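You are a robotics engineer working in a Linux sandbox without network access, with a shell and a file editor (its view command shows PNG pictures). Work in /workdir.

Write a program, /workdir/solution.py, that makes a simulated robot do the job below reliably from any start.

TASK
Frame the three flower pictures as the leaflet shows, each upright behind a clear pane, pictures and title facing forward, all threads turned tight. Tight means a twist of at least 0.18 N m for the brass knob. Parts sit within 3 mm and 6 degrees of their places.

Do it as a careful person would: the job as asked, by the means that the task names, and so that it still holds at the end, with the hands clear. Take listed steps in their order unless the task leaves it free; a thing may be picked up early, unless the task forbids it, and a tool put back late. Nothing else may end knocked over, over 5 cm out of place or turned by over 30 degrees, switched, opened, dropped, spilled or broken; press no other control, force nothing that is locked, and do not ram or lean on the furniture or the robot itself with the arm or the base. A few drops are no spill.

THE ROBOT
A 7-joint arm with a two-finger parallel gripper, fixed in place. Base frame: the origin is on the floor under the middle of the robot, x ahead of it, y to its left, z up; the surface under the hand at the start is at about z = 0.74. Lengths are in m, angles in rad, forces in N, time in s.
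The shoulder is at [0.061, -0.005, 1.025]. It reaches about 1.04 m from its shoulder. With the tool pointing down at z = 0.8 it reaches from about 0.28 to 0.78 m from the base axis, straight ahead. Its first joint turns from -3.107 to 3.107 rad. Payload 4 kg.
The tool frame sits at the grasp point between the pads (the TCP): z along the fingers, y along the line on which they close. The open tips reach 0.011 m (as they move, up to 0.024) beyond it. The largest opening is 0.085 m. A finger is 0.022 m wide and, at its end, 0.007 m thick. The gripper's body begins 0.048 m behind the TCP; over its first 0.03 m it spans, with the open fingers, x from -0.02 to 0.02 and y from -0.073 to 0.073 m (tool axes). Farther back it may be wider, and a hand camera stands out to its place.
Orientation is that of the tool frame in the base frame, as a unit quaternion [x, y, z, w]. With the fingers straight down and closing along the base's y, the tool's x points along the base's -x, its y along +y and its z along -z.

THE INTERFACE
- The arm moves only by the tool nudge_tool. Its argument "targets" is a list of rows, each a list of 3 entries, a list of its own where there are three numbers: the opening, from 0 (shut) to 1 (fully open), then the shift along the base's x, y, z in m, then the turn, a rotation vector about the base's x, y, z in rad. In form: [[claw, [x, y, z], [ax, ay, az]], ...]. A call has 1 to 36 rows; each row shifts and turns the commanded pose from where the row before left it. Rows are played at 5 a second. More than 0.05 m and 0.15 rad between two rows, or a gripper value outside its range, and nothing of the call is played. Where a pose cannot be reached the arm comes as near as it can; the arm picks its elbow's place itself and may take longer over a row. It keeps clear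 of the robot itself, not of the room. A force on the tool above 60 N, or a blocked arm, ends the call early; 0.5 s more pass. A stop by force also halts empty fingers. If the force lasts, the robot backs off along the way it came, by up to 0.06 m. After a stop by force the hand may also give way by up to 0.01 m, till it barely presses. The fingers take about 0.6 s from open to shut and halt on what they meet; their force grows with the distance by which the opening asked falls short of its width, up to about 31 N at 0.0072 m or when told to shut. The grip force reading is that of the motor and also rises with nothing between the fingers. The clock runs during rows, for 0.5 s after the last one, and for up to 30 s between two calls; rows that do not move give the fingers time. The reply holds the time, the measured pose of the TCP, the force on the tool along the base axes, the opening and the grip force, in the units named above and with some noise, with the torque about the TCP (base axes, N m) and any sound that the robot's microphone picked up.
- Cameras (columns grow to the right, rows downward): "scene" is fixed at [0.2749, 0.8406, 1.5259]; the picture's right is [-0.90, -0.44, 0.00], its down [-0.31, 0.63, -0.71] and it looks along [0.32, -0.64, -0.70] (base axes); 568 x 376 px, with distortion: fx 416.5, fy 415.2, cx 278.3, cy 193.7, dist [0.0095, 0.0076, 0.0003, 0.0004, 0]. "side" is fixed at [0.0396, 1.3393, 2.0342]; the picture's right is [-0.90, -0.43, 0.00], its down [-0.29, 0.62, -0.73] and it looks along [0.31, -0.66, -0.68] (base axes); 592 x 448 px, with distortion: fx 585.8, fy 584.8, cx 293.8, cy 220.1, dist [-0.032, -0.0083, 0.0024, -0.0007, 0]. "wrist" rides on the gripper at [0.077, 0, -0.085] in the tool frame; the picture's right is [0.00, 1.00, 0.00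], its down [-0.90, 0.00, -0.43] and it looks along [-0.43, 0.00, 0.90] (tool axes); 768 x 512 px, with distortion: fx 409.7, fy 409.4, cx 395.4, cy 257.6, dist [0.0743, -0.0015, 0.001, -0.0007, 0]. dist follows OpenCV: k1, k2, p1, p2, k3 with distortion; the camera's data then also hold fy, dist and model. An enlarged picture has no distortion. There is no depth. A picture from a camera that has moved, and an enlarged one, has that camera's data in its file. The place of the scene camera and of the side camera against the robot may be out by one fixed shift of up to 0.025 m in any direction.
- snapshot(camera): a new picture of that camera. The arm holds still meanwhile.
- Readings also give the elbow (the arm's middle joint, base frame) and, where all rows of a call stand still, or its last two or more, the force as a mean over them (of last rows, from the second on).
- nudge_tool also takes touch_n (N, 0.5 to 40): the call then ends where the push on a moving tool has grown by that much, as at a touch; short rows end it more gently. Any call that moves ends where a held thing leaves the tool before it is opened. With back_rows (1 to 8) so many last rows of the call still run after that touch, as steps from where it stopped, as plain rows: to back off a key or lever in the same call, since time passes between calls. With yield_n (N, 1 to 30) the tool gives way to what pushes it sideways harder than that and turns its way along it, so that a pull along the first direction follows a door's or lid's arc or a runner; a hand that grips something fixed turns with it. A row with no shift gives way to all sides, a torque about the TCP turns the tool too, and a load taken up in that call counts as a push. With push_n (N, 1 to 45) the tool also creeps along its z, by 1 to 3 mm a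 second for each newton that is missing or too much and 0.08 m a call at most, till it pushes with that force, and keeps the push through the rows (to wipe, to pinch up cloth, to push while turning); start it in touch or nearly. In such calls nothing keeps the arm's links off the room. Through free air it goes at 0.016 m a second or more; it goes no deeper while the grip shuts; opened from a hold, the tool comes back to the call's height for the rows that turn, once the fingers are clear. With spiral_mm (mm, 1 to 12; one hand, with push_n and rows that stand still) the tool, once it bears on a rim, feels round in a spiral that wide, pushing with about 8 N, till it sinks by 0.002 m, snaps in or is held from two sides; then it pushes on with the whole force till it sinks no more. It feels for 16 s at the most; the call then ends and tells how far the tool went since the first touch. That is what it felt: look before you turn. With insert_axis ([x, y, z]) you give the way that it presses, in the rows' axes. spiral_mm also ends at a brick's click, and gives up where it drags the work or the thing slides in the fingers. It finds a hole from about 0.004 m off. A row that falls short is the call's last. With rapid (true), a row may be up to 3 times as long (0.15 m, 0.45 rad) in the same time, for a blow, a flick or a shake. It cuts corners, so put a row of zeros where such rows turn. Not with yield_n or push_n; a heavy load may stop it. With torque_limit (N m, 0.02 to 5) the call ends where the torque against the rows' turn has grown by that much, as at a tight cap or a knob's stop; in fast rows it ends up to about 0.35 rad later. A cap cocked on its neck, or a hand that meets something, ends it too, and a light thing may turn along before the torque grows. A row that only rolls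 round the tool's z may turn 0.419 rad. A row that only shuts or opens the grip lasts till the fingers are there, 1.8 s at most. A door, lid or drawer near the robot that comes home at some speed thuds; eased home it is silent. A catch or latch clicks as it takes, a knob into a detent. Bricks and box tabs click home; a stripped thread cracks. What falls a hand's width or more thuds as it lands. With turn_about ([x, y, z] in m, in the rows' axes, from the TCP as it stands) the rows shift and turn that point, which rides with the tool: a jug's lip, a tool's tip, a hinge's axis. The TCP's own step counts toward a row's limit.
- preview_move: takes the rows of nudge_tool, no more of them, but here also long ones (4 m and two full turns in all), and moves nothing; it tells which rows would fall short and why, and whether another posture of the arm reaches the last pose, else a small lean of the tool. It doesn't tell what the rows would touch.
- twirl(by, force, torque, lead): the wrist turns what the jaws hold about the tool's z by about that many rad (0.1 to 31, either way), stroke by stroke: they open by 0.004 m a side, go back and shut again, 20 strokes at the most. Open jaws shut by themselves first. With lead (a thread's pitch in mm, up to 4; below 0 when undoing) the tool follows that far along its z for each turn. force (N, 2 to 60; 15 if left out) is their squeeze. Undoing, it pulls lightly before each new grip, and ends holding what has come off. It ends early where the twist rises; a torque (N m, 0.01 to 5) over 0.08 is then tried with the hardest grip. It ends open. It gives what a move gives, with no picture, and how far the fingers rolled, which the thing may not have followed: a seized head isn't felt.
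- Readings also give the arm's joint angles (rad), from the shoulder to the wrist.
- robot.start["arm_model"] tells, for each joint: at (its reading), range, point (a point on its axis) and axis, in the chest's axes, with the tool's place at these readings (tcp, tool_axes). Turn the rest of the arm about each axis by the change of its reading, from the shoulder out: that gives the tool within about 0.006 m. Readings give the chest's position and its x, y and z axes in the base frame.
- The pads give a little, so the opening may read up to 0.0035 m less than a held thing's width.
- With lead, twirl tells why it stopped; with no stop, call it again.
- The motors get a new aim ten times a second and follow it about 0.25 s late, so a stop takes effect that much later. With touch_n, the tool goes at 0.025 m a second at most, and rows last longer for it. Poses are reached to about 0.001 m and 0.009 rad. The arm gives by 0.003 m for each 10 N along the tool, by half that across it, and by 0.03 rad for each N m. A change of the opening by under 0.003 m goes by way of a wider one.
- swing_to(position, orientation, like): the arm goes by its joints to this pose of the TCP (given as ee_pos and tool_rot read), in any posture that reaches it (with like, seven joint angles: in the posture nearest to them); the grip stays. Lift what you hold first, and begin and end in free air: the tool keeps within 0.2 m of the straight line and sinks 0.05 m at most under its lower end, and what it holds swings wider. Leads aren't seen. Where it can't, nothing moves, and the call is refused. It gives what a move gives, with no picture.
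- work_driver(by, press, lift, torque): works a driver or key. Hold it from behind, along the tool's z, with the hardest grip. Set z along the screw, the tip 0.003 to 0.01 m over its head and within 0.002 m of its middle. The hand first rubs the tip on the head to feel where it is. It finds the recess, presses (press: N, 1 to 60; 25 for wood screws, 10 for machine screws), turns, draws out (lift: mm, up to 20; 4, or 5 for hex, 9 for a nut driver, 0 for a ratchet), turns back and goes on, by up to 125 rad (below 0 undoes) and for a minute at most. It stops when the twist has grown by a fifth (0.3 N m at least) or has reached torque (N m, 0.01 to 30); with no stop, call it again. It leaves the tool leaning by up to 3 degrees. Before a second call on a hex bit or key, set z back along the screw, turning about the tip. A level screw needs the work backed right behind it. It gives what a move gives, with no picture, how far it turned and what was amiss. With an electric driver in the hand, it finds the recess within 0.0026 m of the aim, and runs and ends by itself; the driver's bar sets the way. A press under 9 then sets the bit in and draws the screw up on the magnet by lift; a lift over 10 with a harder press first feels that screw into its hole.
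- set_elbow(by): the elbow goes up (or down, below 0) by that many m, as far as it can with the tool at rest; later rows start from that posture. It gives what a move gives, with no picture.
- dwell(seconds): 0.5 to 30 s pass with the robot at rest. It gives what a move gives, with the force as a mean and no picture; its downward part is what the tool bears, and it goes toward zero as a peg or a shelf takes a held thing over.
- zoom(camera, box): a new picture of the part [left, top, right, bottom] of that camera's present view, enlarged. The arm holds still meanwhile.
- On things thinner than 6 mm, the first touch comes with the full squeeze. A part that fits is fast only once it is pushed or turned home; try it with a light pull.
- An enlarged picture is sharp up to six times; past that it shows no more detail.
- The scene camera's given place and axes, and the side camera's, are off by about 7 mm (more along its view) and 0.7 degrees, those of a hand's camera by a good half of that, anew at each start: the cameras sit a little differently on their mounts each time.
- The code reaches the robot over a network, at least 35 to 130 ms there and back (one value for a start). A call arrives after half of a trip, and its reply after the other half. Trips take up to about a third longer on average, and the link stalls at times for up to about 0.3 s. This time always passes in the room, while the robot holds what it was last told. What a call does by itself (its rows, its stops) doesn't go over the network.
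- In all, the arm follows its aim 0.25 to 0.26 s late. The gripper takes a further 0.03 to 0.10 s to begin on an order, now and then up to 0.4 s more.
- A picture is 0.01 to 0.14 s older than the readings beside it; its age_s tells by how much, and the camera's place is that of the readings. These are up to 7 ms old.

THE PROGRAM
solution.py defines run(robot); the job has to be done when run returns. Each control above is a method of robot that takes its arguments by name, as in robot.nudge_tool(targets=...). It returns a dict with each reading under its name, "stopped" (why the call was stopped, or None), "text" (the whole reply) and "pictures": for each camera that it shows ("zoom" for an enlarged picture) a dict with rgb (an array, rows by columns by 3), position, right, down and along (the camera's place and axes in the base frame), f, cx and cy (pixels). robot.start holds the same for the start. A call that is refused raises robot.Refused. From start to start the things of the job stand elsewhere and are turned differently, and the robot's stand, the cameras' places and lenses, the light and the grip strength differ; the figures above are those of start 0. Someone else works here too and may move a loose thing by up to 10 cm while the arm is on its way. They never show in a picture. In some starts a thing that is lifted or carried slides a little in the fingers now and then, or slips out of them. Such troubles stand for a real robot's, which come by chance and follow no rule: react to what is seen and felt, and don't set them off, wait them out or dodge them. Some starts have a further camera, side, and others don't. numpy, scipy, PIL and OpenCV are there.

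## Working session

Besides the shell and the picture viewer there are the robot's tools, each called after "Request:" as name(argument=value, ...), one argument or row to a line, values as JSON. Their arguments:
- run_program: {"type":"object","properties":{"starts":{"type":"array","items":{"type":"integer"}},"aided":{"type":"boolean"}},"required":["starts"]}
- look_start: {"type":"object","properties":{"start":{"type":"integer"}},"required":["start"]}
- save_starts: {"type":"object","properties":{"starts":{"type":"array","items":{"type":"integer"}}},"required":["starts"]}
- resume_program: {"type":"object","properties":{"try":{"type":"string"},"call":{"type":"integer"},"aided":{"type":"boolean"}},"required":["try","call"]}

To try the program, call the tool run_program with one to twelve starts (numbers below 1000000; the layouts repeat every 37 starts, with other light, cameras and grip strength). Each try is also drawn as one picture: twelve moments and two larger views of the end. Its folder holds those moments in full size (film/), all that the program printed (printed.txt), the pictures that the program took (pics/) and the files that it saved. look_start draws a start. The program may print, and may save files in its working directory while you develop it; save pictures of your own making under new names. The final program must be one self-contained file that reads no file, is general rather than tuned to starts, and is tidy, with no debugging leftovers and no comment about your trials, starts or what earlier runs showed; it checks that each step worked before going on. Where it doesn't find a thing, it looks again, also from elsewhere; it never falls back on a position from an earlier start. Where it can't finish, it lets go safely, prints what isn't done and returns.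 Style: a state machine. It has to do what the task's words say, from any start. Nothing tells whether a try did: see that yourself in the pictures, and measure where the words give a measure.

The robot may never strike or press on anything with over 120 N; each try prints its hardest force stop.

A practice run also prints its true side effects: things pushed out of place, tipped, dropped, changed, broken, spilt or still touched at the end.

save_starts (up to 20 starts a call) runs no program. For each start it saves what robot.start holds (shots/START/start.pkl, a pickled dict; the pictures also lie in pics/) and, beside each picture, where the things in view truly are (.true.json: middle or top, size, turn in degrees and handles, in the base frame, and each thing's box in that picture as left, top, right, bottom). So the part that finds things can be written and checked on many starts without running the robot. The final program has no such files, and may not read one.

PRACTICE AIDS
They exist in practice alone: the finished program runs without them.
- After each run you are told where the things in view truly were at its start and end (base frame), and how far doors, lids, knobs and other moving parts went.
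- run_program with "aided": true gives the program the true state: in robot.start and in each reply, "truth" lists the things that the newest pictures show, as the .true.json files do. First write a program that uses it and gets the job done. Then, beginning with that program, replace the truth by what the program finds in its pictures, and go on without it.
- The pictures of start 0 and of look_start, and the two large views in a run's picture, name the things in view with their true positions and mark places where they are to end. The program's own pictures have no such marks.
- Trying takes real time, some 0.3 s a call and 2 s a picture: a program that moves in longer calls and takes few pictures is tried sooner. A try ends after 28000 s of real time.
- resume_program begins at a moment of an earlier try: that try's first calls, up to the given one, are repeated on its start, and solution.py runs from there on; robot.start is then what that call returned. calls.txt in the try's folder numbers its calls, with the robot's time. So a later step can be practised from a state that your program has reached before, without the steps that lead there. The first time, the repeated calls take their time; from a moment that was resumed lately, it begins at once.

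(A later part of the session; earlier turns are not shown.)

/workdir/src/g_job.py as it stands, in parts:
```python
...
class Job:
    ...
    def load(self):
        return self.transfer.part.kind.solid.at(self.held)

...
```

```bash
cd /workdir && cat src/g_job.py
```

```text
# ---------------------------------------------------------------------------------- the job

LOOKING_CLAW = 0.022    # with the fingers so, they hide little and their edges show the camera's mounting
SURVEY = (((-0.06, -0.25, 0), 0.40, 0, 25), ((-0.02, 0, 0.02), 0.32, 75, 50), ((-0.06, 0, 0), 0.40, 0, 25),
          ((-0.06, 0.24, 0), 0.40, 15, 30), ((-0.02, 0.02, 0.02), 0.30, -35, 10))
LOOSE_THINGS = Boxes.spanning((-0.33, 0.2, -0.5, 0.5, 0, 0.12))     # room kept for parts whose place is not known
DITHER = ((0, 0, 0), (0.0015, 0, 0), (-0.0015, 0, 0), (0, 0.0015, 0), (0, -0.0015, 0))
PITCH = 0.001
TIGHT = 0.24            # N m
MOST_SETBACKS = 9       # on the way to one place
MOST_VIEWS = 24         # in one search


class Job:
    """A state machine: each state is a method that does one step, checks it and gives the next state."""

    def __init__(self, robot):
        self.robot = robot
        self.arm = Arm(robot)
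        self.room = None
        self.views = []             # of the wrist camera, since things last changed
        self.focus = None           # where a part was lost
        self.transfer = None
        self.held = None            # the held part's pose in the tool frame
        self.misses = 0             # of the opening, with the part that is held
        self.thread = None          # the knob that is being turned
        self.tight = []
        self.troubles = []
        self.setbacks = 0
        self.reason = None

    def run(self):
        state = self.locate
        while state:
            try:
                state = state()
            except (Setback, self.robot.Refused) as setback:
                self.setbacks, self.reason = self.setbacks + 1, str(setback)
                state = self.recover if self.setbacks <= MOST_SETBACKS else self.give_up

    # Finding things.

    def locate(self):
        """Finds the board and the leaflet roughly."""
        for views in self.overviews():
            match, board = find_board(views, self.arm.shoulder)
            seen, share = fit_outline(PLAIN_FIXTURE, board, views, [0.02] * 3 + [0.01, 0.01, 0.03],
                                      [0.012, 0.008, 0.006, 0.004, 0.003])
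            contrast, leaflet = find_leaflet(views, seen)
            note("locate", match, share, contrast, leaflet[:3, 3])
            if match > 0.3 and share > SEEN and contrast > 0.1:
                self.room = Room(board, leaflet)
                return self.survey
        raise Setback("the framing board and the leaflet were not found")

    def overviews(self):
        """Views of the whole table: from each fixed camera, then from the hand held high."""
        for camera in sorted(self.robot.start["pictures"].keys() - {"wrist"}):
            yield [View(self.robot.snapshot(camera=camera)["pictures"][camera], np.zeros(6))]
        arm, views = self.arm, []
        arm.move(shifted(arm.pose, max(0.0, arm.shoulder[2] + 0.1 - arm.pose[2, 3]) * Z))
        for bearing in np.radians((-60, -20, 20, 60)):
            arm.swing(arm.tool_at((0.3, bearing, arm.shoulder[2] + 0.15, 0, -0.8, 0)))
            views.append(arm.look())
        yield views

    def look_from(self, tool):
        self.arm.claw = LOOKING_CLAW
        self.arm.travel(tool, self.room.obstacles() + LOOSE_THINGS.at(self.room.board))
        return self.arm.look()

    def survey(self):
        """Measures the board, the foot and the mounting of the wrist camera."""
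        room = self.room
        self.views = [self.look_from(camera_over(room.board, apply(room.board, np.array(point)), *stance))
                      for point, *stance in SURVEY]
        room.board = find_board(self.views, self.arm.shoulder)[1]
        share = room.measure(self.views)
        note("survey", share, self.arm.mount * 1e3, room.tint)
        if share < SEEN:
            self.room = None
            raise Setback("the framing board could not be measured")
        self.scout(3)
        return self.search

    def search(self):
        """Finds the missing parts in the views at hand, or looks for them from one more place."""
        arm, room = self.arm, self.room
        if self.views:
            room.take_stock(self.views, 0.68 if len(self.views) < MOST_VIEWS / 2 else 0.5)
        missing = room.missing()
        if not missing:
            self.focus = None
            return self.choose
        self.reason = "not found: " + ", ".join(kind.name for kind in missing)
        note(self.reason)
        if len(self.views) >= MOST_VIEWS:
            return self.give_up
        self.scout(2)
        return self.search

    def scout(self, count):
        """Takes more views, of the places that those at hand show least."""
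        arm, room = self.arm, self.room
        arm.claw = LOOKING_CLAW
        for _ in range(count):
            gain, tool = vantage(arm, room, room.obstacles() + LOOSE_THINGS.at(room.board), self.views,
                                 *room.hiding_places(self.focus))
            if tool is None:
                raise Setback("there is no place to look from")
            self.views.append(self.look_from(tool))

    def check_foot(self):
        """Measures the foot anew from two sides; it lies loose and may have slid."""
        room = self.room
        views = [self.look_from(camera_over(room.foot, apply(room.foot, np.array((-0.02, y, 0.05))), 0.34, bearing, 45))
                 for y, bearing in ((-0.06, 0), (0.06, 45))]
        where, share = room.fit_foot(views, [0.012, 0.008, 0.005, 0.003, 0.002, 0.0015, 0.001, 0.001])
        note("check foot", share, off(room.foot, where))
        if share < SEEN:
            raise Setback("the foot is not where it was")
        room.move_foot(where)
        return self.choose

    # Taking a part.

    def choose(self):
        """Plans the next pick and put, in the leaflet's order."""
        arm, room = self.arm, self.room
        filled = [part.place for part in room.parts]
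        place = next((p for p in PLACES if p not in filled or p.kind is KNOB and p not in self.tight), None)
        if place is None:
            return self.inspect
        if place in filled:
            return self.reach_for_knob
        if room.missing():
            return self.search
        options = [Planner(arm, room, part, self.troubles).transfer(place)
                   for part in room.parts if part.kind is place.kind and part.place is None]
        self.transfer = t = min(filter(None, options), key=lambda option: option.cost, default=None)
        if t is None:
            self.lose(*(part for part in room.parts if part.kind is place.kind and part.place is None))
            raise Setback(f"there is no way to take the {place.kind.name}")
        note("plan", t.part.kind.name, apply(inverse(room.board), t.part.pose[:3, 3]), "to", apply(inverse(room.board), t.target[:3, 3]), "tilt", t.grasp.tilt, "cost", float(t.cost), "fall", t.fall)
        return self.approach

    def lose(self, *parts):
        """Forgets where these parts are, so that they are looked for."""
        self.room.parts = [part for part in self.room.parts if part not in parts]
        self.views, self.focus = [], parts[0].pose[:3, 3] if parts else None

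    def approach(self):
        """Goes near the part and sees whether it is still there."""
        arm, room, t = self.arm, self.room, self.transfer
        part, arm.claw = t.part, opened(t.grasp)
        self.troubles.append(t.pick)
        arm.travel(backed(t.pick, STANDOFF), room.obstacles(), then=[t.pick, shifted(t.pick, LIFT * Z)])
        view = arm.look()
        seen, share = fit_outline(part.kind, part.pose, [view], [0.004, 0.004, 0.0003, 0.002, 0.002, 0.03],
                                  [0.004, 0.003, 0.002, 0.001, 0.001], room.blockers(part), room.level(part.pose))
        note("seen", share, off(part.pose, seen, room.level(part.pose)))
        if share > SEEN:
            part.pose = seen
        elif self.setbacks < 3 or share < 0.3:
            self.lose(part)
            self.views = [view]
            raise Setback(f"the {part.kind.name} is not where it was")
        return self.grasp

    def grasp(self):
        """Goes in by feel, grips the part and lifts it."""
        arm, t = self.arm, self.transfer
        tool = t.pick
        arm.close_in(tool, -tool[:3, 2], (0.045, 0.03))
        met = arm.feel(backed(tool, 0.012), 6, 0.005) or arm.feel(tool, 6, 0.004)
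        note("at grasp", met, off(tool, arm.pose), arm.reply["wrist_force"])
        if not met:
            arm.grip(0.0)
        note("gripped", arm.opening, arm.reply["grasp_force"], off(tool, arm.pose), arm.reply["wrist_force"])
        if met or not self.holding():
            arm.grip(opened(t.grasp))
            self.lose(*self.room.loose_near(t.part))
            arm.move(backed(tool, STANDOFF), step=0.025)
            raise Setback(f"the fingers missed the {t.part.kind.name}")
        slip = inverse(arm.pose) @ tool
        self.held = twist(np.r_[slip[:3, 3] * (1, 0, 1), turn_between(pose(), slip) * Y]) @ inverse(t.grasp.tool)
        self.lift()
        self.troubles.pop()
        return self.carry

    def holding(self):
        return abs(self.arm.opening - self.transfer.grasp.width) < 0.004 and self.arm.claw == 0

    @property
    def load(self):
        return self.transfer.part.kind.solid.at(self.held)

    def clearing_height(self, tool, least):
        """How far the held part has to be above this pose of the tool to hang free."""
        obstacles = self.room.obstacles(self.transfer.part)
        return next((rise for rise in np.arange(least, 0.2, 0.004)
                     if self.load.at(shifted(tool, rise * Z)).clear_of(obstacles, 0.008)), least)

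    def lift(self):
        self.arm.move(shifted(self.arm.pose, self.clearing_height(self.arm.pose, LIFT) * Z), step=0.015)

    # Setting it in.

    def carry(self):
        arm, t = self.arm, self.transfer
        tool, self.misses = t.target @ inverse(self.held), 0
        self.troubles.append(tool)
        arm.travel(shifted(tool, self.clearing_height(tool, t.entry + 0.02) * Z), self.room.obstacles(t.part), self.load,
                   then=[shifted(tool, t.fall * Z)])
        return self.align

    def align(self):
        """Sees how the part sits in the fingers now, and brings it right over its opening."""
        arm, t = self.arm, self.transfer
        if not self.holding():
            raise Setback(f"the {t.part.kind.name} slipped out of the fingers")
        held = self.seen_in_hand(arm.look())
        if held is not self.held:
            self.held, t.grasp = held, replace(t.grasp, tool=inverse(held))
            planner = Planner(arm, self.room, t.part, grasps=[t.grasp])
            endings = planner.endings(t.place) if t.place else [(0, 0, 0.0)] * planner.has_room(t.target, 0)
            if not endings:
                raise Setback(f"the {t.part.kind.name} has slid too far in the fingers")
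            t.fall = endings[0][2]
            arm.move(self.above(t.entry + 0.022), step=0.02)
        for stops in ((0.011, 0.005), (0.0035,), (0.0025,)):
            arm.close_in(self.above(t.entry), Z, stops, self.end)
            note("over", *self.miss())
            if np.linalg.norm(self.offset()[:2]) < 0.0008:
                break
        return self.insert

    def seen_in_hand(self, view):
        """The held part's pose in the tool frame: the one known, unless the view clearly shows another."""
        kind, pads = self.transfer.part.kind, view.tool @ pose(0.015 * Z)
        known, blockers = view.tool @ self.held, self.room.blockers(self.transfer.part)

        def fit(start, reaches):
            return fit_outline(kind, start, [view], [0.003, 0.0004, 0.003, 0.004, 0.04, 0.004], reaches, blockers, pads)

        seen, share = fit(known, [0.003, 0.002, 0.001, 0.001])
        note("held", share, off(known, seen, pads), "end", off(known, seen, known @ pose(kind.lower_end)), self.arm.opening)
        if share < CLEARLY_SEEN:
            slides = [twist((x, 0, z, 0, pivot, 0)) for x in (-0.006, 0, 0.006) for z in (-0.006, 0, 0.006, 0.012)
                      for pivot in (-0.12, 0, 0.12)]
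            other, better = max((fit(pads @ slide @ inverse(pads) @ known, [0.005, 0.003, 0.002, 0.001, 0.001])
                                 for slide in slides), key=lambda found: found[1])
            note("held?", better, off(known, other, pads), "end", off(known, other, known @ pose(kind.lower_end)))
            if better > share + 0.12:
                seen, share = other, better
        change = apply(seen, kind.lower_end) - apply(known, kind.lower_end)
        moved = np.linalg.norm(change[:2]) > (0.001 if self.misses else 0.002) or abs(change[2]) > 0.004 \
            or np.linalg.norm(seen[:3, 2] - known[:3, 2]) > 0.035
        return inverse(view.tool) @ seen if share > SEEN and moved else self.held

    @property
    def end(self):
        """The held part's lower end in the tool frame."""
        return apply(self.held, self.transfer.part.kind.lower_end)

    def above(self, height):
        """The tool's pose with the held part so far above its target; a little to the side after a miss."""
        aside = self.transfer.target[:3, :3] @ DITHER[self.misses]
        return shifted(self.transfer.target, aside + height * Z) @ inverse(self.held)

    def offset(self):
        return apply(self.arm.pose, self.end) - apply(self.above(0), self.end)

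    def miss(self):
        return (self.offset() @ self.room.foot[:3, :3] * 1e3).round(1), (turn_between(self.above(0), self.arm.pose) * 1e3).round(), self.arm.reply["wrist_force"], self.arm.reply["torque"], (self.arm.reply["stopped"] or "")[:60]

    def insert(self):
        """Lowers the part by feel; the height at which it meets something tells whether it went in."""
        arm, t = self.arm, self.transfer
        if t.part.kind is KNOB and t.place:
            met = arm.feel(self.above(0.002), 3, 0.0015, self.end)
            note("knob", met, *self.miss())
            went_in = met and self.offset()[2] < t.entry - 0.0017
        elif t.entry > 0.02:
            went_in = not arm.feel(self.above(t.entry - 0.008), 5, 0.002, self.end)
            note("entry", went_in, *self.miss())
            if went_in and arm.feel(self.above(t.fall or 0.007), 10, 0.005, self.end):
                note("down", *self.miss())
                went_in = self.offset()[2] < max(t.entry / 2, 0.016)
            elif went_in and not t.fall:
                arm.feel(self.above(-0.003), 5, 0.0015, self.end)
            note("seat", went_in, *self.miss())
        else:
            arm.feel(self.above(-0.003), 4, 0.0015, self.end)
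            went_in = self.offset()[2] < max(t.entry / 2, 0.003)
            note("seat", went_in, *self.miss())
        if not self.holding():
            raise Setback(f"the {t.part.kind.name} slipped out of the fingers")
        if went_in:
            return self.start_thread if t.part.kind is KNOB and t.place else self.release
        return self.try_again()

    def try_again(self):
        self.arm.move(self.above(self.transfer.entry + 0.02), step=0.015)
        if self.misses + 1 == len(DITHER):
            raise Setback(f"the {self.transfer.part.kind.name} does not go in")
        self.misses += 1
        return self.align

    def release(self):
        arm, t = self.arm, self.transfer
        arm.grip(opened(t.grasp))
        t.part.pose, t.part.place, self.held = t.target, t.place, None
        self.troubles.pop()
        arm.move(backed(arm.pose, STANDOFF), step=0.025)
        return self.verify

    def verify(self):
        """Sees whether the part sits where it was put, and whether the foot has stayed."""
        arm, room, t = self.arm, self.room, self.transfer
        view = arm.look()
        seen, share = fit_outline(t.part.kind, t.target, [view], [0.002, 0.002, 0.004, 0.01, 0.01, 0.03],
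                                  [0.003, 0.002, 0.001, 0.001], room.blockers(t.part))
        foot, foot_share = room.fit_foot([view], [0.004, 0.002, 0.001, 0.001])
        slid = max(np.linalg.norm(apply(foot, y * Y) - apply(room.foot, y * Y)) for y in (-ROD_Y, ROD_Y))
        note("put", share, off(t.target, seen), "foot", foot_share, off(room.foot, foot), slid)
        if t.place:
            self.setbacks, self.troubles = 0, []
        return self.check_foot if slid > 0.0015 or foot_share < 0.4 or self.misses else self.choose

    # Turning a knob.

    def start_thread(self):
        """Gives the knob its first turn and tries with a light pull whether the thread has taken it."""
        arm, t = self.arm, self.transfer
        self.thread = Thread(arm, t.target, self.held, self.offset()[2])
        self.thread.turn_down()
        taken = arm.feel(shifted(arm.pose, 0.003 * Z), 2.5, 0.0007)
        note("pull", taken, *self.miss())
        if not taken:
            arm.grip(0.0)
            arm.move(shifted(arm.pose, 0.02 * Z), step=0.01)
            return self.try_again()
        t.part.pose, t.part.place, self.held = t.target, t.place, None
        self.troubles.pop()
        return self.screw

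    def screw(self):
        """One long stroke with a light grip, which cannot harm the thread."""
        self.thread.wind_back(Thread.SWEEP)
        seated = self.thread.turn_down()
        return self.tighten if seated or self.thread.height < -0.001 else self.screw

    def tighten(self):
        """One short stroke with the hardest grip, and a measure of the twist that the knob then bears."""
        arm, t = self.arm, self.transfer
        torque = self.thread.tighten()
        note("torque", torque)
        if torque < TIGHT:
            if self.thread.strokes > 30:
                raise Setback("the knob does not get tight")
            return self.tighten if torque > 0.08 else self.screw
        arm.grip(opened(t.grasp))
        self.tight.append(t.place)
        arm.move(backed(arm.pose, STANDOFF), step=0.025)
        return self.verify

    def reach_for_knob(self):
        """Comes back to a knob that sits on its rod and is not tight yet."""
        arm, t = self.arm, self.transfer
        held = inverse(t.grasp.tool)
        tool, arm.claw = shifted(self.room.target(t.place), 0.002 * Z) @ t.grasp.tool, opened(t.grasp)
        arm.travel(backed(tool, STANDOFF), self.room.obstacles(), then=[tool])
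        arm.close_in(tool, -tool[:3, 2], (0.045, 0.03))
        if arm.feel(backed(tool, 0.012), 6, 0.005) or arm.feel(tool, 6, 0.004):
            raise Setback("the fingers met something at the knob")
        arm.grip(0.0)
        if not self.holding():
            self.lose(t.part)
            raise Setback("the knob is not on its rod")
        self.thread = Thread(arm, self.room.target(t.place), held, 0.002)
        return self.screw

    # When a step has failed.

    def recover(self):
        """Puts down what is held, or gets the hand clear and looks again."""
        arm, t = self.arm, self.transfer
        if self.room is None or self.room.tint is None:
            return self.locate
        if self.held is not None and self.holding():
            return self.park
        if self.held is not None:
            t.part.pose, self.held = arm.pose @ self.held, None
            self.lose(*self.room.loose_near(t.part))
        self.clear_hand()
        return self.check_foot if self.misses else self.choose

    def park(self):
        """Makes a free spot the held part's target."""
        t = self.transfer
        self.lift()
        spot = Planner(self.arm, self.room, t.part, self.troubles, [replace(t.grasp, tool=inverse(self.held))]).parking()
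        if spot is None:
            raise Setback(f"there is no room for the {t.part.kind.name}")
        t.target, t.place, t.fall = spot, None, 0.0
        return self.carry

    def clear_hand(self):
        """Opens the fingers if they are shut and takes the hand up out of the things."""
        arm = self.arm
        if arm.claw < arm.opening - 0.0005:
            arm.grip(min(FULL_OPENING, arm.opening + 0.016))
        if not hand(arm.opening).at(arm.pose).clear_of(self.room.obstacles(), 0.02):
            arm.play(arm.rows([backed(arm.pose, 0.05)], 0.02))
        lowest = hand(arm.opening).at(arm.pose).corners()[..., 2].min() - self.room.board[2, 3]
        if lowest < 0.14:
            arm.play(arm.rows([shifted(arm.pose, (0.14 - lowest) * Z)], 0.025))

    # The end.

    def inspect(self):
        self.clear_hand()
        print("The frame is built.")
        return None

    def give_up(self):
        print("Stopped:", self.reason)
        return None


class Thread:
    """A knob on its rod, turned by rolling the tool, which may lean a little against the rod."""
    SWEEP = 2.4             # rad to each side of the wrist's middle

    def __init__(self, arm, target, held, height):
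        self.arm, self.target, self.height = arm, target, height
        self.head = apply(held, 0.006 * Z)      # in the tool frame, on its axis
        self.width = arm.opening
        self.level = arm.pose[:3, 1]            # the line on which the fingers close square to the rod
        self.strokes = 0

    def error(self):
        """From the point between the pads to the knob's head."""
        return apply(self.target, (0.006 + max(self.height, 0.0)) * Z) - apply(self.arm.pose, self.head)

    def wind_back(self, wrist_angle):
        """Lets go, rolls back till the wrist stands at this angle, and centres the fingers on the knob."""
        arm = self.arm
        arm.grip(self.width + 0.012)
        before = self.error()
        arm.roll(arm.wrist_angle - wrist_angle)
        arm.play([arm.row((before + self.error()) / 2)])
        note("   back", before * 1e3, self.error() * 1e3, arm.wrist_angle)

    def turn_down(self):
        """Turns the knob as far as the wrist goes; tells whether it got hard to turn."""
        arm, before = self.arm, self.arm.pose
        arm.grip(self.width - 0.0012)
        by = max(arm.wrist_angle + self.SWEEP, 0.4)
        seated = arm.roll(by, shift=-PITCH * by / (2 * np.pi) * Z * (self.height > 0), torque_limit=0.1)
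        turned = (turn_between(before, arm.pose) @ before[:3, 2]) % (2 * np.pi)
        self.height -= PITCH * min(turned, by) / (2 * np.pi)
        self.strokes += 1
        note("   down", by, turned, self.height * 1e3, self.error() * 1e3, arm.reply["wrist_force"], arm.reply["torque"], arm.opening, arm.reply["grasp_force"], seated)
        return bool(seated)

    def tighten(self):
        """Gives the torque about the rod that the knob bears after a short, firm stroke."""
        arm = self.arm
        closing = arm.pose[:3, 1]
        past = np.arctan2(np.cross(self.level, closing) @ arm.pose[:3, 2], self.level @ closing)
        past = (past + np.pi / 2) % np.pi - np.pi / 2
        options = arm.wrist_angle + past + 0.3 + np.array([-np.pi, 0, np.pi])
        self.wind_back(options[np.abs(options).argmin()])
        idle = arm.torque(4)
        arm.grip(0.0)
        stopped = arm.roll(0.6, step=0.04, torque_limit=TIGHT + 0.05)
        note("   firm", stopped, arm.wrist_angle, self.error() * 1e3, arm.reply["wrist_force"], arm.reply["torque"], arm.opening, idle)
        self.strokes += 1
        return float((arm.torque(4) - idle) @ self.target[:3, 2])


def run(robot):
    Job(robot).run()
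```

```bash
cd /workdir && cat src/c_vision.py && sed -n 45,70p src/e_room.py
```

```text
# ---------------------------------------------------------------------------------- pictures

class View:
    """A picture with its camera. Views of one camera share the array with its mounting error."""

    def __init__(self, picture, mount, opening=None):
        self.rgb = np.asarray(picture["rgb"])
        self.log = cv2.GaussianBlur(np.log(self.rgb.astype(np.float32) + 12), (0, 0), 0.7)
        self.given = pose(picture["position"], np.column_stack([picture[k] for k in ("right", "down", "along")]))
        self.focal = np.array([picture["f"], picture.get("fy", picture["f"])])
        self.centre = np.array([picture["cx"], picture["cy"]])
        self.dist = picture.get("dist", np.zeros(5))
        self.size = np.array(self.rgb.shape[1::-1])
        self.mount = mount
        self.opening = opening      # of the fingers in a picture of the wrist camera

    @property
    def tool(self):
        return self.given @ inverse(CAMERA)

    @property
    def hand(self):
        return NO_BOXES if self.opening is None else hand(self.opening, 0.002).grown(0.0003).at(self.tool)

    @property
    def pose(self):
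        return self.given @ twist(self.mount)

    @property
    def eye(self):
        return self.pose[:3, 3]

    def pixels(self, local):
        """Where points given in the camera's frame show."""
        x, y = np.clip(local[:, :2] / np.maximum(local[:, 2:], 1e-3), -2, 2).T
        k1, k2, p1, p2, k3 = self.dist
        r = x * x + y * y
        scale = 1 + r * (k1 + r * (k2 + r * k3))
        return self.centre + self.focal * np.column_stack([x * scale + 2 * p1 * x * y + p2 * (r + 2 * x * x),
                                                           y * scale + 2 * p2 * x * y + p1 * (r + 2 * y * y)])

    def project(self, points):
        return self.pixels(apply(inverse(self.pose), points))

    def inside(self, pixels, border=4):
        return np.all((pixels > border) & (pixels < self.size - 1 - border), axis=1)

    def moved_to(self, tool):
        """The wrist camera's view from another pose of the tool, for telling what it would show."""
        view = copy.copy(self)
        view.given = tool @ CAMERA
        return view

    def sees(self, points, boxes=NO_BOXES):
        seen = self.inside(self.project(points)) & ((points - self.eye) @ self.pose[:3, 2] > 0.02)
        seen[seen] = ~boxes.hide(self.eye, points[seen])
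        return seen

    def cover(self, boxes):
        """The mask of the pixels that the boxes cover."""
        mask = np.zeros(self.rgb.shape[:2], np.uint8)
        local = apply(inverse(self.pose), boxes.corners())
        pixels = self.pixels(local[local[..., 2].min(1) > 0.005].reshape(-1, 3))
        for corners in np.round(pixels).astype(np.int32).reshape(-1, 8, 2):
            cv2.fillConvexPoly(mask, cv2.convexHull(corners), 1)
        return mask

    def sample(self, image, pixels):
        grid = pixels.astype(np.float32)
        return cv2.remap(image, grid[..., 0], grid[..., 1], cv2.INTER_LINEAR, borderMode=cv2.BORDER_REPLICATE)

    def edges_near(self, pixels, normals, reach):
        """For each pixel, how far along its normal the best edge lies, and how strong it is."""
        steps = np.arange(-np.ceil(reach) - 1, np.ceil(reach) + 1.1, 0.5)
        across = pixels[:, None] + steps[:, None] * normals[:, None]
        along = (normals[:, ::-1] * (1, -1))[:, None]
        profile = sum(self.sample(self.log, across + k * along) for k in range(-2, 3)) / 5
        slope = profile[:, 2:] - profile[:, :-2]
        grey = slope.mean(2, keepdims=True)
        strength = np.linalg.norm(grey + 2 * (slope - grey), axis=2)
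        before, here, after = strength[:, :-2], strength[:, 1:-1], strength[:, 2:]
        merit = ((here > before) & (here >= after)) * here * np.exp(-(steps[2:-2] / reach) ** 2)
        best = (np.arange(len(pixels)), merit.argmax(1))
        before, here, after = before[best], here[best], after[best]
        offset = steps[2:-2][best[1]] + 0.25 * (before - after) / np.minimum(before - 2 * here + after, -1e-6)
        return offset, here * (merit[best] > 0)


def visible_outline(view, outline, where, boxes):
    """The outline's points that the view shows, with their normals in the picture and their size of a pixel."""
    points, tangents = apply(where, outline[:, :3]), outline[:, 3:6] @ where[:3, :3].T
    side = np.cross(tangents, unit(points - view.eye))
    points = points + outline[:, 6:] * unit(side)
    seen = view.sees(points, boxes) & (np.linalg.norm(side, axis=1) > 0.12)
    points, tangents = points[seen], tangents[seen]
    pixels = view.project(points)
    normals = unit(view.project(points + 1e-4 * tangents) - pixels)[:, ::-1] * (1, -1)
    return points, pixels, normals, (points - view.eye) @ view.pose[:3, 2] / view.focal[0]


def fit_outline(shape, start, views, spread, reaches, others=NO_BOXES, frame=None, mount_spread=0.0):
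    """Moves a shape till its outline lies on the edges in the views.

    spread: how far it may be from start, as three shifts and three turns in frame (its own if
    left out). reaches: how far edges are looked for, in m, round by round. With mount_spread the
    mounting error of the views' camera is fitted too. Gives the pose and the share of the visible
    outline that lies on an edge, for that one of the shape's axes along which it is least.
    """
    frame = start if frame is None else frame
    mount = views[0].mount
    scale = np.r_[spread, np.broadcast_to(mount_spread, 6)]
    state, first_mount, share = np.zeros(12), mount.copy(), 0.0

    def placed():
        return frame @ twist(state[:6] * scale[:6]) @ inverse(frame) @ start

    for reach in reaches:
        where = placed()
        boxes = others + shape.solid.grown(-0.0004).at(where)
        rows, misses, limits, found, holds = [], [], [], [], []
        sights = [(view, shape.outline, where, boxes + view.hand, 1) for view in views]
        if np.any(mount_spread):
            sights += [(view, finger_outline(view.opening), view.tool, NO_BOXES, 0)
                       for view in views if view.opening and view.opening > 0.02]
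        for view, outline, at, blockers, moving in sights:
            points, pixels, normals, size = visible_outline(view, outline, at, blockers)
            if len(points) < 4:
                continue
            offset, strength = view.edges_near(pixels, normals, max(2.0, reach / np.median(size)))
            slope = np.column_stack([np.sum((view.project(points + 1e-5 * axis) - pixels) * normals, 1)
                                     for axis in (X, Y, Z)]) * size[:, None] / 1e-5
            row = []
            for origin, sign in ((frame, moving), (view.pose, -1)):
                row += [sign * slope @ origin[:3, :3], sign * np.cross(points - origin[:3, 3], slope) @ origin[:3, :3]]
            rows.append(np.hstack(row) * scale)
            misses.append(offset * size)
            limits.append(np.maximum(size, 0.0005))
            found.append(strength > 0.035)
            holds.append(moving * (slope @ where[:3, :3]) ** 2)
        if not rows:
            return where, 0.0
        rows, misses, limits, found, holds = map(np.concatenate, (rows, misses, limits, found, holds))
        step = np.zeros(12)
        for softness in np.geomspace(reach, reach / 4, 6):
            left = misses - rows @ step
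            weight = found / (1 + (left / np.maximum(softness, 0.4 * limits)) ** 2) ** 2 / (2 * limits) ** 2
            step = np.linalg.solve(rows.T @ (rows * weight[:, None]) + np.eye(12), rows.T @ (weight * misses) - state)
        state += step
        mount[:] = first_mount + state[6:] * scale[6:]
        on_edge = found & (np.abs(misses - rows @ step) < 1.2 * limits)
        share = float(np.min((on_edge @ holds + 4 * on_edge.mean()) / (holds.sum(0) + 4)))
    global LAST; LAST = (rows[:, :6], on_edge, found, misses - rows @ step, limits)
    return placed(), share


def best_share(shape, where, views, others):
    """The share of the outline that lies on edges, in the best of the views that show most of the shape."""
    points = apply(where, shape.outline[:, :3])
    return max((fit_outline(shape, where, [view], [0.0005] * 3 + [0] * 3, [0.001], others)[1]
                for view in views if view.sees(points, view.hand).mean() > 0.8), default=0.0)


TINTS = np.array([[1 / 3, 1, 1], [1 / 3, 0, -2], [1 / 3, -1, 1]], np.float32)   # log RGB to light, warmth, purple


def plane(frame, height, middle, reach, cell):
    """A grid of points on a level plane: rows run along the frame's x and columns along its y."""
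    xs, ys = (m + cell * np.arange(-round(r / cell), round(r / cell) + 1) for m, r in zip(middle, reach))
    return apply(frame, np.stack(np.broadcast_arrays(xs[:, None], ys, height), -1))


def tints_at(view, points, blockers=NO_BOXES):
    """The tints that a view shows at a grid of points, and where it shows them."""
    pixels = view.project(points.reshape(-1, 3))
    seen = view.inside(pixels).reshape(points.shape[:-1])
    pixels = pixels.reshape(*points.shape[:-1], 2)
    seen &= view.sample(view.cover(view.hand.grown(0.002) + blockers), pixels) == 0
    return view.sample(view.log, pixels) @ TINTS, seen & ((points - view.eye) @ view.pose[:3, 2] > 0)


        lean, total, count = turn(Z, degrees) @ LEAFLET_LEAN, 0, 0
        for view in views:
            (inner, seen), (outer, too) = (tints_at(view, apply(board, apply(lean, rim) + shifts)) for rim in rims)
            total, count = total + np.clip(inner - outer, -0.3, 0.3)[..., 0] * (seen & too), count + (seen & too)
        contrast = (total / np.maximum(count, 1)).mean(1)
        if contrast.max() > best[0]:
            best = (contrast.max(), shifted(lean, shifts[contrast.argmax(), 0]))
    return best


# ---------------------------------------------------------------------------------- the table top

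SEEN = 0.55             # the share of its outline that must lie on edges for a thing to count as seen
CLEARLY_SEEN = 0.75
REGION = dict(middle=(-0.05, 0), reach=(0.28, 0.50))    # where on the table parts are looked for


@dataclass(eq=False)
class Part:
    kind: Kind
    pose: np.ndarray
    place: Place = None     # set once the part sits in it

    @property
    def solid(self):
        return self.kind.solid.at(self.pose)
```

```bash
cd /workdir && cat build.py dev/truth.py dev/harness.py dev/run2.py dev/lib.py dev/ed.py
```

```text
import glob,sys
s=''.join(open(f).read() for f in sorted(glob.glob('/workdir/src/*.py')))
for a in sys.argv[1:]:
    s+='\n'+(open(a).read() if a.endswith('.py') else a)+'\n'
open('/workdir/solution.py','w').write(s.rstrip()+'\n')
KINDS={'grooved post':POST,'fern picture':FERN,'rose picture':ROSE,'poppy picture':POPPY,'acrylic pane':PANE,'top rail':RAIL,'brass knob':KNOB,'title plate':PLATE}
def true_fixture(T):
    t=[x for x in T if x['name']=='title plate'][0]
    F=turn(Z,t['yaw']+90); F[:3,3]=np.array(t['centre'])+F[:3,:3]@[.18,-.1,-.011]; return F
def true_parts(T,F):
    out=[]
    for t in T:
        if t['name'] not in KINDS: continue
        k=KINDS[t['name']]; R=turn(Z,t['yaw']+90)
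        if t['tilt']:
            s=1
            if k is RAIL: s=np.sign(apply(inverse(F),np.array(t['centre']))[0])*np.sign(R[:3,0]@F[:3,0])
            R=R@turn(Y,s*t['tilt'])
        out.append(Part(k,pose(t['centre'],R[:3,:3])))
    return out
# ---- dev harness (not part of the final program)
import pickle, io, time, traceback
np.set_printoptions(precision=3, suppress=True, linewidth=220)
def off(a, b, frame=None):
    f = a if frame is None else frame
    c = inverse(f) @ b @ inverse(a) @ f
    if frame is not None and distance(frame, a) > 0.13: c[:3, 3] = (b[:3, 3] - a[:3, 3]) @ f[:3, :3]
    return "[" + " ".join(f"{v:.1f}" for v in c[:3, 3] * 1e3) + " | " + " ".join(f"{v:.0f}" for v in turn_between(pose(), c) * 1e3) + "]"
SPY = None; QUIET = 0
def note(*a):
    print(f"#{SPY.n} t{SPY.t:.0f}" if SPY else "", *[f"{v:.3f}" if isinstance(v, float) else str(v).replace("\n", " | ") for v in a], file=SPY.file if SPY else None, flush=True) if not QUIET else 0
class Spy:
    def __init__(s, robot, n=0):
        s.r, s.n, s.t, s.log, s.Refused, s.start, s.truth = robot, n, 0, [], robot.Refused, robot.start, robot.start.get('truth')
        s.file = open('notes.txt', 'w')
    def __getattr__(s, name):
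        def call(**kw):
            s.n += 1
            r = getattr(s.r, name)(**kw)
            s.t = r.get('time', s.t)
            if r.get('pictures') and r.get('truth'): s.truth = r['truth']
            s.log.append((s.n, name, kw, {k: v for k, v in r.items() if k != 'pictures'}))
            if name == 'preview_move' and 'fall short' in r['text']: note('PREVIEW', r['text'][:200])
            if r.get('sound') or r.get('heard'): note('SOUND', r.get('sound'), r.get('heard'))
            if name == 'set_elbow': note('ELBOW', r['elbow'], r['joint angles'], r['ee_pos'], r['text'][:100])
            return r
        return call
NAMED = {'POST': POST, 'PANE': PANE, 'PLATE': PLATE, 'RAIL': RAIL, 'KNOB': KNOB, **{f'PIC{i}': p for i, p in enumerate((FERN, ROSE, POPPY))}, **{f'PL{i}': p for i, p in enumerate(PLACES)}}
def dumps(x):
    f = io.BytesIO(); p = pickle.Pickler(f)
    def pid(o):
        if isinstance(o, Spy): return 'robot'
        if isinstance(o, type) and o.__name__ in globals() and globals()[o.__name__] is o and o.__module__ == Job.__module__: return 'class ' + o.__name__
        return next((k for k, v in NAMED.items() if v is o), None)
    p.persistent_id = pid; p.dump(x); return f.getvalue()
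def loads(b, robot=None):
    u = pickle.Unpickler(io.BytesIO(b))
    u.persistent_load = lambda k: robot if k == 'robot' else globals()[k[6:]] if k.startswith('class ') else NAMED[k]
    return u.load()
LOUD=0
def true_report(job):
    T=SPY.start.get('truth')
    if not T: return
    F=true_fixture(T); r=job.room; note('board err',off(F,r.board)); tp=true_parts(T,F)
    for p in r.parts:
        q=min((q for q in tp if q.kind is p.kind),key=lambda q:distance(q.pose,p.pose),default=None)
        if q is None or distance(q.pose,p.pose)>.002: note('   ERR',p.kind.name,q and ((p.pose[:3,3]-q.pose[:3,3])@F[:3,:3]*1e3).round(1))
def run(robot):
    global SPY
    SPY = Spy(robot); job = Job(SPY); saved = {}; state = job.locate; first = True; t0=time.time()
    if globals().get('ONLY'): keep=[PLACES[i] for i in ONLY]
    try:
        while state:
            name = state.__name__
            if name == 'choose' and first:
                first = False; true_report(job)
                if globals().get('SURVEY_ONLY'): break
                if globals().get('ONLY'):
                    Room.missing=(lambda all_: lambda s: Counter(p.kind for p in all_) - Counter(p.kind for p in s.parts))(list(PLACES)); PLACES[:] = keep
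            views, job.views, lv, job.arm.last_view = job.views, [], job.arm.last_view, None
            saved[SPY.n] = (name, dumps(job.__dict__)); job.views, job.arm.last_view = views, lv
            if name not in ('screw','grasp','insert','align','release','verify','approach'): note('==', name, f'real {time.time()-t0:.0f}')
            try: state = state()
            except (Setback, robot.Refused) as e:
                note('SETBACK in', name, e); job.setbacks += 1; job.reason = str(e)
                if job.held is not None or name in ('grasp',): SPY.snapshot(camera='scene')
                state = job.recover if job.setbacks <= MOST_SETBACKS else job.give_up
    except Exception:
        print(traceback.format_exc())
    job.views = []; job.arm.last_view = None
    saved[SPY.n] = ('end', dumps(job.__dict__))
    pickle.dump(dict(saved=saved, log=SPY.log), open('dev.pkl', 'wb'))
import glob,sys,json,os,pickle,time
for f in sorted(glob.glob('/workdir/src/*.py')): exec(compile(open(f).read(),f,'exec'))
np.set_printoptions(precision=3,suppress=True,linewidth=200)
def shot(s):
    st=pickle.load(open(f'/workdir/shots/{s}/start.pkl','rb'))
    T={}
    for c in ('scene','side','wrist'):
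        p=f'/workdir/shots/{s}/pics/000_{c}.true.json'
        if os.path.exists(p):
            for x in json.load(open(p))['things']: T[(x['name'],tuple(x['centre']))]=x
    return st,list(T.values())
exec(open('/workdir/dev/truth.py').read())
exec(open('/workdir/dev/harness.py').read())
def runlog(run):
    d=pickle.load(open(f'/workdir/runs/{run}/dev.pkl','rb')); return d
def tool_of(r): return pose(r['ee_pos'],Rotation.from_quat(r['tool_rot']).as_matrix())
def runviews(run,mount,cam='wrist'):
    """call number -> View"""
    d=runlog(run); fs=sorted(f for f in glob.glob(f'/workdir/runs/{run}/pics/*_{cam}.json') if not os.path.basename(f).startswith('000'))
    calls=[c for c in d['log'] if (c[1]=='snapshot' and c[2]['camera']==cam) or (cam=='zoom' and c[1]=='zoom')]; out={}
    for f,c in zip(fs[len(fs)-len(calls):],calls):
        j=json.load(open(f)); j['rgb']=cv2.imread(f[:-4]+'png')[...,::-1].copy(); r=[x[3] for x in d['log'] if x[0]<c[0] and 'ee_pos' in x[3]][-1]; t=tool_of(r)
        out[c[0]]=View(j,mount,float(np.clip(r['opening'],0,.085))); out[c[0]].ee=t; out[c[0]].reply=r; out[c[0]].truth=c[3].get('truth')
    if cam=='wrist':
        b=np.median([v.ee[:3,3]-(v.given@inverse(CAMERA))[:3,3] for v in out.values()],axis=0)
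        for v in out.values(): v.given=shifted(v.given,b)
    return out
def state(run,n):
    s=runlog(run)['saved']; k=max(k for k in s if k<=n); return loads(s[k][1])
def draw(v,sh,F,sc=1,others=NO_BOXES,im=None,col=(0,255,0)):
    if im is None: im=cv2.resize(v.rgb,None,fx=sc,fy=sc,interpolation=cv2.INTER_CUBIC)
    for u in visible_outline(v,sh.outline,F,others+v.hand+sh.solid.grown(-.0004).at(F))[1]: cv2.circle(im,tuple(np.round(((u+.5)*sc-.5)*16).astype(int)),14,col,-1,cv2.LINE_AA,4)
    return im
def save(im,f='/workdir/pics/m.png'): cv2.imwrite(f,np.ascontiguousarray(im[...,::-1]))
def grid(ims,cols):
    ims=list(ims)+[np.zeros_like(ims[0])]*(-len(ims)%cols); return np.vstack([np.hstack(ims[i:i+cols]) for i in range(0,len(ims),cols)])

def cviews(s,mount):
    S=pickle.load(open(f'/workdir/dev/C{s}.pkl','rb')); vs=[View(S[k],mount,0.0) for k in 'abcdef']
    o=np.median([S[k]['p']-v.tool[:3,3] for k,v in zip('abcdef',vs)],axis=0)
    vs.append(View(S['start']['wrist'],mount,.085))
    for v in vs: v.given=shifted(v.given,o)
    return pose(S['O'],S['Y']),S['truth'],vs

def endstate(run):
    s=runlog(run)['saved']; return loads(s[max(s)][1])
def survey_set(run):
    S=endstate(run); V=runviews(run,S['arm'].mount); T=shot(int(run.split('start')[1]))[1]; r=S['room']
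    return S,r,list(V.values()),true_parts(T,r.board)
LOUD=0
def sub(f,a,b):
    f='/workdir/'+f; s=open(f).read(); assert s.count(a)==1,(f,s.count(a),a[:80]); open(f,'w').write(s.replace(a,b))
def between(f,a,b,new):
    f='/workdir/'+f; s=open(f).read(); assert s.count(a)==1,(f,s.count(a),a); i=s.index(a); j=s.index(b,i+1) if b else len(s); open(f,'w').write(s[:i]+new+s[j:])
```

```bash
cd /workdir && ls runs | tail -8 && tail -75 runs/014_start5/notes.txt | cut -c1-230
```

```text
013_start18
013_start19
013_start2
013_start4
013_start5
014_start1
014_start16
014_start5
#295 t489 gripped 0.032 41.300 [-0.4 -0.0 -0.5 | 1 -3 3] [0.1, 0.2, 0.0]
#296 t491 == carry real 785
#299 t495 ELBOW [0.4268, -0.1599, 1.157] [-0.394, 1.264, -1.143, 0.85, -3.035, -1.225, -1.702] [0.7148, 0.205, 0.9535] time: 494.8 | ee_pos: [0.7148, 0.205, 0.9535] | tool_rot: [0.626, 0.629, 0.324, -0.327] | wrist_force: [0.
#300 t495 held 0.693 [0.3 -0.1 1.6 | 2 7 -1] end [-0.1 1.6 -0.6 | 7 0 2] 0.032
#300 t495 held? 0.740 [-1.8 -0.2 7.0 | 2 17 -1] end [-0.3 5.0 -5.3 | 17 0 3]
#302 t499 over [ 0.5  0.7 28.8] [2. 3. 4.] [-0.4, -0.4, -1.5] [-0.02, 0.01, 0.0] 
#303 t500 over [-0.3 -0.  27.7] [0. 4. 4.] [-0.2, -0.3, -1.2] [-0.03, 0.04, 0.02] 
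#304 t501 entry True [-0.  -0.4 15.6] [-2.  5. -0.] [-0.6, 0.1, -1.1] [-0.09, 0.02, -0.2] 
#306 t504 seat True [0.2 0.  7.7] [-2.  4.  1.] [-0.2, 0.7, 0.2] [-0.06, 0.01, -0.08] stopped in row 5: the force on the tool changed by as much a
#309 t506 put 0.756 [0.6 -0.6 1.0 | -4 -0 2] foot 0.938 [-0.9 0.3 0.0 | -0 -0 1] 0.001
#309 t506 == choose real 816
#309 t506 plan knob [-0.198  0.011  0.015] to [0.    0.144 0.163] tilt 20 cost 1.500 fall 0.000
#312 t510 seen 0.882 [-0.4 -0.4 -0.0 | -0 -0 -0]
#316 t515 at grasp False [-0.4 -0.6 -0.1 | 2 -2 2] [-0.5, 0.0, -0.6]
#317 t516 gripped 0.026 42.100 [-0.3 -0.5 -0.4 | 2 -2 2] [0.4, -0.9, 0.1]
#318 t518 == carry real 831
#319 t518 PREVIEW would fall short: row 6, 7, 8, 9 (row 6: joint 5, 7 at its end (1 is at the shoulder); short by 0.043 m and 0.052 rad; another posture of the arm reaches the last pose)
#321 t520 SETBACK in carry the arm did not swing round (it found no way there; nothing moved)
#322 t520 == recover real 837
#322 t520 == park real 837
#323 t522 == carry real 839
#326 t525 held 0.855 [-0.1 -0.0 0.3 | -0 3 -0] end [-0.0 0.0 -0.3 | 1 -2 0] 0.026
#328 t527 over [0.3 0.5 5.1] [ 0. -3.  0.] [-0.3, 0.2, -0.8] [-0.04, -0.02, -0.01] 
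#329 t529 seat True [-0.3 -0.3  0.2] [ 0. -3.  0.] [0.0, 0.6, 0.7] [0.01, -0.01, -0.03] stopped in row 6: the force on the tool changed by as much a
#332 t532 put 0.878 [-0.2 0.2 -0.6 | -0 -0 -0] foot 0.942 [0.6 -0.0 0.0 | 0 0 -0] 0.001
#332 t532 == choose real 857
#332 t532 plan knob [-0.194 -0.06   0.015] to [0.    0.144 0.163] tilt 20 cost 1.783 fall 0.000
#335 t534 seen 0.896 [-0.7 0.0 -0.0 | -0 -0 -0]
#339 t539 at grasp False [-0.2 0.6 0.7 | 3 -3 -4] [0.0, 0.1, 0.4]
#340 t540 gripped 0.026 41.500 [-1.0 0.1 0.4 | 3 -3 -4] [-0.8, 0.1, 0.7]
#341 t542 == carry real 870
#342 t542 PREVIEW would fall short: row 10, 11, 12, 13, 14, 15, 16 (row 10: joint 5, 7 at its end (1 is at the shoulder); short by 0.013 m and 0.052 rad; another posture of the arm reaches the last pose)
#346 t555 held 0.811 [-0.4 -0.1 -0.4 | -0 2 -0] end [-0.5 0.1 0.3 | -0 -2 0] 0.026
#348 t557 over [-0.1  0.5 14.8] [-2. -3. -5.] [-1.0, 0.7, -0.6] [-0.02, -0.01, 0.02] 
#349 t560 knob True [ 0.1 -0.5  5.8] [-4. -3. -5.] [0.9, 0.1, 1.1] [-0.04, -0.01, -0.01] stopped in row 8: the force on the tool changed by as much a
#349 t560 == start_thread real 896
#351 t568    down 4.573 4.568 5.113 [ 0.387 -1.629  1.516] [2.8, 3.0, -0.2] [0.02, 0.03, 0.03] 0.028 10.300 None
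#352 t570 pull False [ 6.9 -5.5  6.5] [-583.    6. 1608.] [2.1, 2.0, -2.7] [0.04, 0.07, 0.05] 
#354 t572 SETBACK in start_thread the arm did not get there (out of reach)
#355 t572 == recover real 921
#355 t572 == park real 921
#356 t574 == carry real 925
#357 t574 PREVIEW would fall short: row 9, 10 (row 9: joint 5, 7 at its end (1 is at the shoulder); short by 0.008 m and 0.052 rad; another posture of the arm reaches the last pose)
#359 t581 SETBACK in carry the arm did not get there (stopped in row 30: the force on the tool passed its limit at 66 N (the readings are from after the stop); the commanded pose is now the measured one)
#360 t581 == recover real 954
#360 t581 == park real 954
#361 t582 == carry real 959
#363 t585 SETBACK in carry the arm did not get there (stopped in row 10: the force on the tool passed its limit at 70 N (the readings are from after the stop); the commanded pose is now the measured one)
#364 t585 == recover real 970
#364 t585 == park real 970
#365 t587 == carry real 976
#367 t588 SETBACK in carry the arm did not get there (stopped in row 4: the force on the tool passed its limit at 66 N (the readings are from after the stop); the commanded pose is now the measured one)
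#368 t588 == recover real 982
#368 t588 == park real 982
#369 t590 == carry real 987
#371 t591 SETBACK in carry the arm did not get there (stopped in row 5: the force on the tool passed its limit at 94 N (the readings are from after the stop); the commanded pose is now the measured one)
#372 t591 == recover real 994
#372 t591 == park real 994
#373 t593 == carry real 998
#374 t593 PREVIEW would fall short: row 15, 16, 17, 18, 19, 20, 21 (row 15: joint 7 at its end (1 is at the shoulder); short by 0.006 m and 0.087 rad; another posture of the arm reaches the last pose)
#376 t598 SETBACK in carry the arm did not get there (stopped in row 21: the force on the tool passed its limit at 64 N (the readings are from after the stop); the commanded pose is now the measured one)
#377 t598 == recover real 1012
#377 t598 == park real 1012
#378 t600 == carry real 1018
#379 t600 PREVIEW would fall short: row 24, 25 (row 24: joint 5, 7 at its end (1 is at the shoulder); short by 0.006 m and 0.122 rad; another posture of the arm reaches the last pose)
#381 t604 SETBACK in carry the arm did not get there (stopped in row 18: the force on the tool passed its limit at 64 N (the readings are from after the stop); the commanded pose is now the measured one)
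#382 t604 == recover real 1039
#382 t604 == park real 1039
#383 t606 == carry real 1049
#385 t608 SETBACK in carry the arm did not get there (stopped in row 5: the force on the tool passed its limit at 67 N (the readings are from after the stop); the commanded pose is now the measured one)
#386 t608 == recover real 1061
#386 t608 == park real 1061
#387 t609 == carry real 1067
#389 t611 SETBACK in carry the arm did not get there (stopped in row 5: the force on the tool passed its limit at 90 N (the readings are from after the stop); the commanded pose is now the measured one)
#390 t611 == give_up real 1077
```

```bash
cd /workdir && ls runs/014_start5 runs/014_start5/film && cat start0/pics/000_scene.true.json 2>/dev/null | head -c 600; python - <<'E'
import json
T=json.load(open('/workdir/shots/5/pics/000_scene.true.json'))
for t in T['things']: print({k:v for k,v in t.items() if k!='box'})
E
```

```text
runs/014_start5:
calls.txt
dev.pkl
film
film.png
notes.txt
pics
printed.txt
solution.py

runs/014_start5/film:
00_0s.png
01_33s.png
02_58s.png
03_112s.png
04_167s.png
05_221s.png
06_307s.png
07_383s.png
08_520s.png
09_591s.png
10_604s.png
11_611s.png
{'name': 'grooved post', 'centre': [0.562, 0.02, 0.766], 'size': [0.022, 0.028, 0.114], 'yaw': -90.0, 'tilt': 90, 'foot_top_z': [0.752, 0.78]}
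{'name': 'grooved post', 'centre': [0.562, -0.035, 0.766], 'size': [0.022, 0.028, 0.114], 'yaw': -90.0, 'tilt': 90, 'foot_top_z': [0.752, 0.78]}
{'name': 'grooved post', 'centre': [0.562, -0.09, 0.766], 'size': [0.022, 0.028, 0.114], 'yaw': -90.0, 'tilt': 90, 'foot_top_z': [0.752, 0.78]}
{'name': 'grooved post', 'centre': [0.562, -0.145, 0.766], 'size': [0.022, 0.028, 0.114], 'yaw': -90.0, 'tilt': 90, 'foot_top_z': [0.752, 0.78]}
{'name': 'fern picture', 'centre': [0.645, 0.565, 0.808], 'size': [0.081, 0.003, 0.112], 'yaw': -90.0, 'tilt': 0, 'foot_top_z': [0.752, 0.864]}
{'name': 'acrylic pane', 'centre': [0.675, -0.065, 0.808], 'size': [0.081, 0.003, 0.112], 'yaw': -90.0, 'tilt': 0, 'foot_top_z': [0.752, 0.864]}
{'name': 'rose picture', 'centre': [0.535, 0.495, 0.808], 'size': [0.081, 0.003, 0.112], 'yaw': -90.0, 'tilt': 0, 'foot_top_z': [0.752, 0.864]}
{'name': 'acrylic pane', 'centre': [0.73, -0.065, 0.808], 'size': [0.081, 0.003, 0.112], 'yaw': -90.0, 'tilt': 0, 'foot_top_z': [0.752, 0.864]}
{'name': 'poppy picture', 'centre': [0.755, 0.485, 0.808], 'size': [0.081, 0.003, 0.112], 'yaw': -90.0, 'tilt': 0, 'foot_top_z': [0.752, 0.864]}
{'name': 'acrylic pane', 'centre': [0.785, -0.065, 0.808], 'size': [0.081, 0.003, 0.112], 'yaw': -90.0, 'tilt': 0, 'foot_top_z': [0.752, 0.864]}
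{'name': 'top rail', 'centre': [0.61, 0.225, 0.759], 'size': [0.324, 0.032, 0.014], 'yaw': -90.0, 'tilt': 0, 'foot_top_z': [0.752, 0.766]}
{'name': 'title plate', 'centre': [0.535, 0.325, 0.763], 'size': [0.07, 0.003, 0.022], 'yaw': -90.0, 'tilt': 0, 'foot_top_z': [0.752, 0.774]}
{'name': 'brass knob', 'centre': [0.7, 0.008, 0.767], 'size': [0.026, 0.026, 0.03], 'yaw': 128.0, 'tilt': 0, 'foot_top_z': [0.752, 0.782]}
{'name': 'brass knob', 'centre': [0.517, 0.236, 0.767], 'size': [0.026, 0.026, 0.03], 'yaw': -112.0, 'tilt': 0, 'foot_top_z': [0.752, 0.782]}
{'name': 'framing board', 'centre': [0.655, 0.225, 0.753], 'size': [0.82, 0.34, 0.026], 'yaw': -90.0, 'tilt': 0, 'foot_top_z': [0.74, 0.766]}
{'name': 'frame foot', 'centre': [0.707, 0.225, 0.831], 'size': [0.34, 0.084, 0.158], 'yaw': -90.0, 'tilt': 0, 'foot_top_z': [0.752, 0.91]}
```

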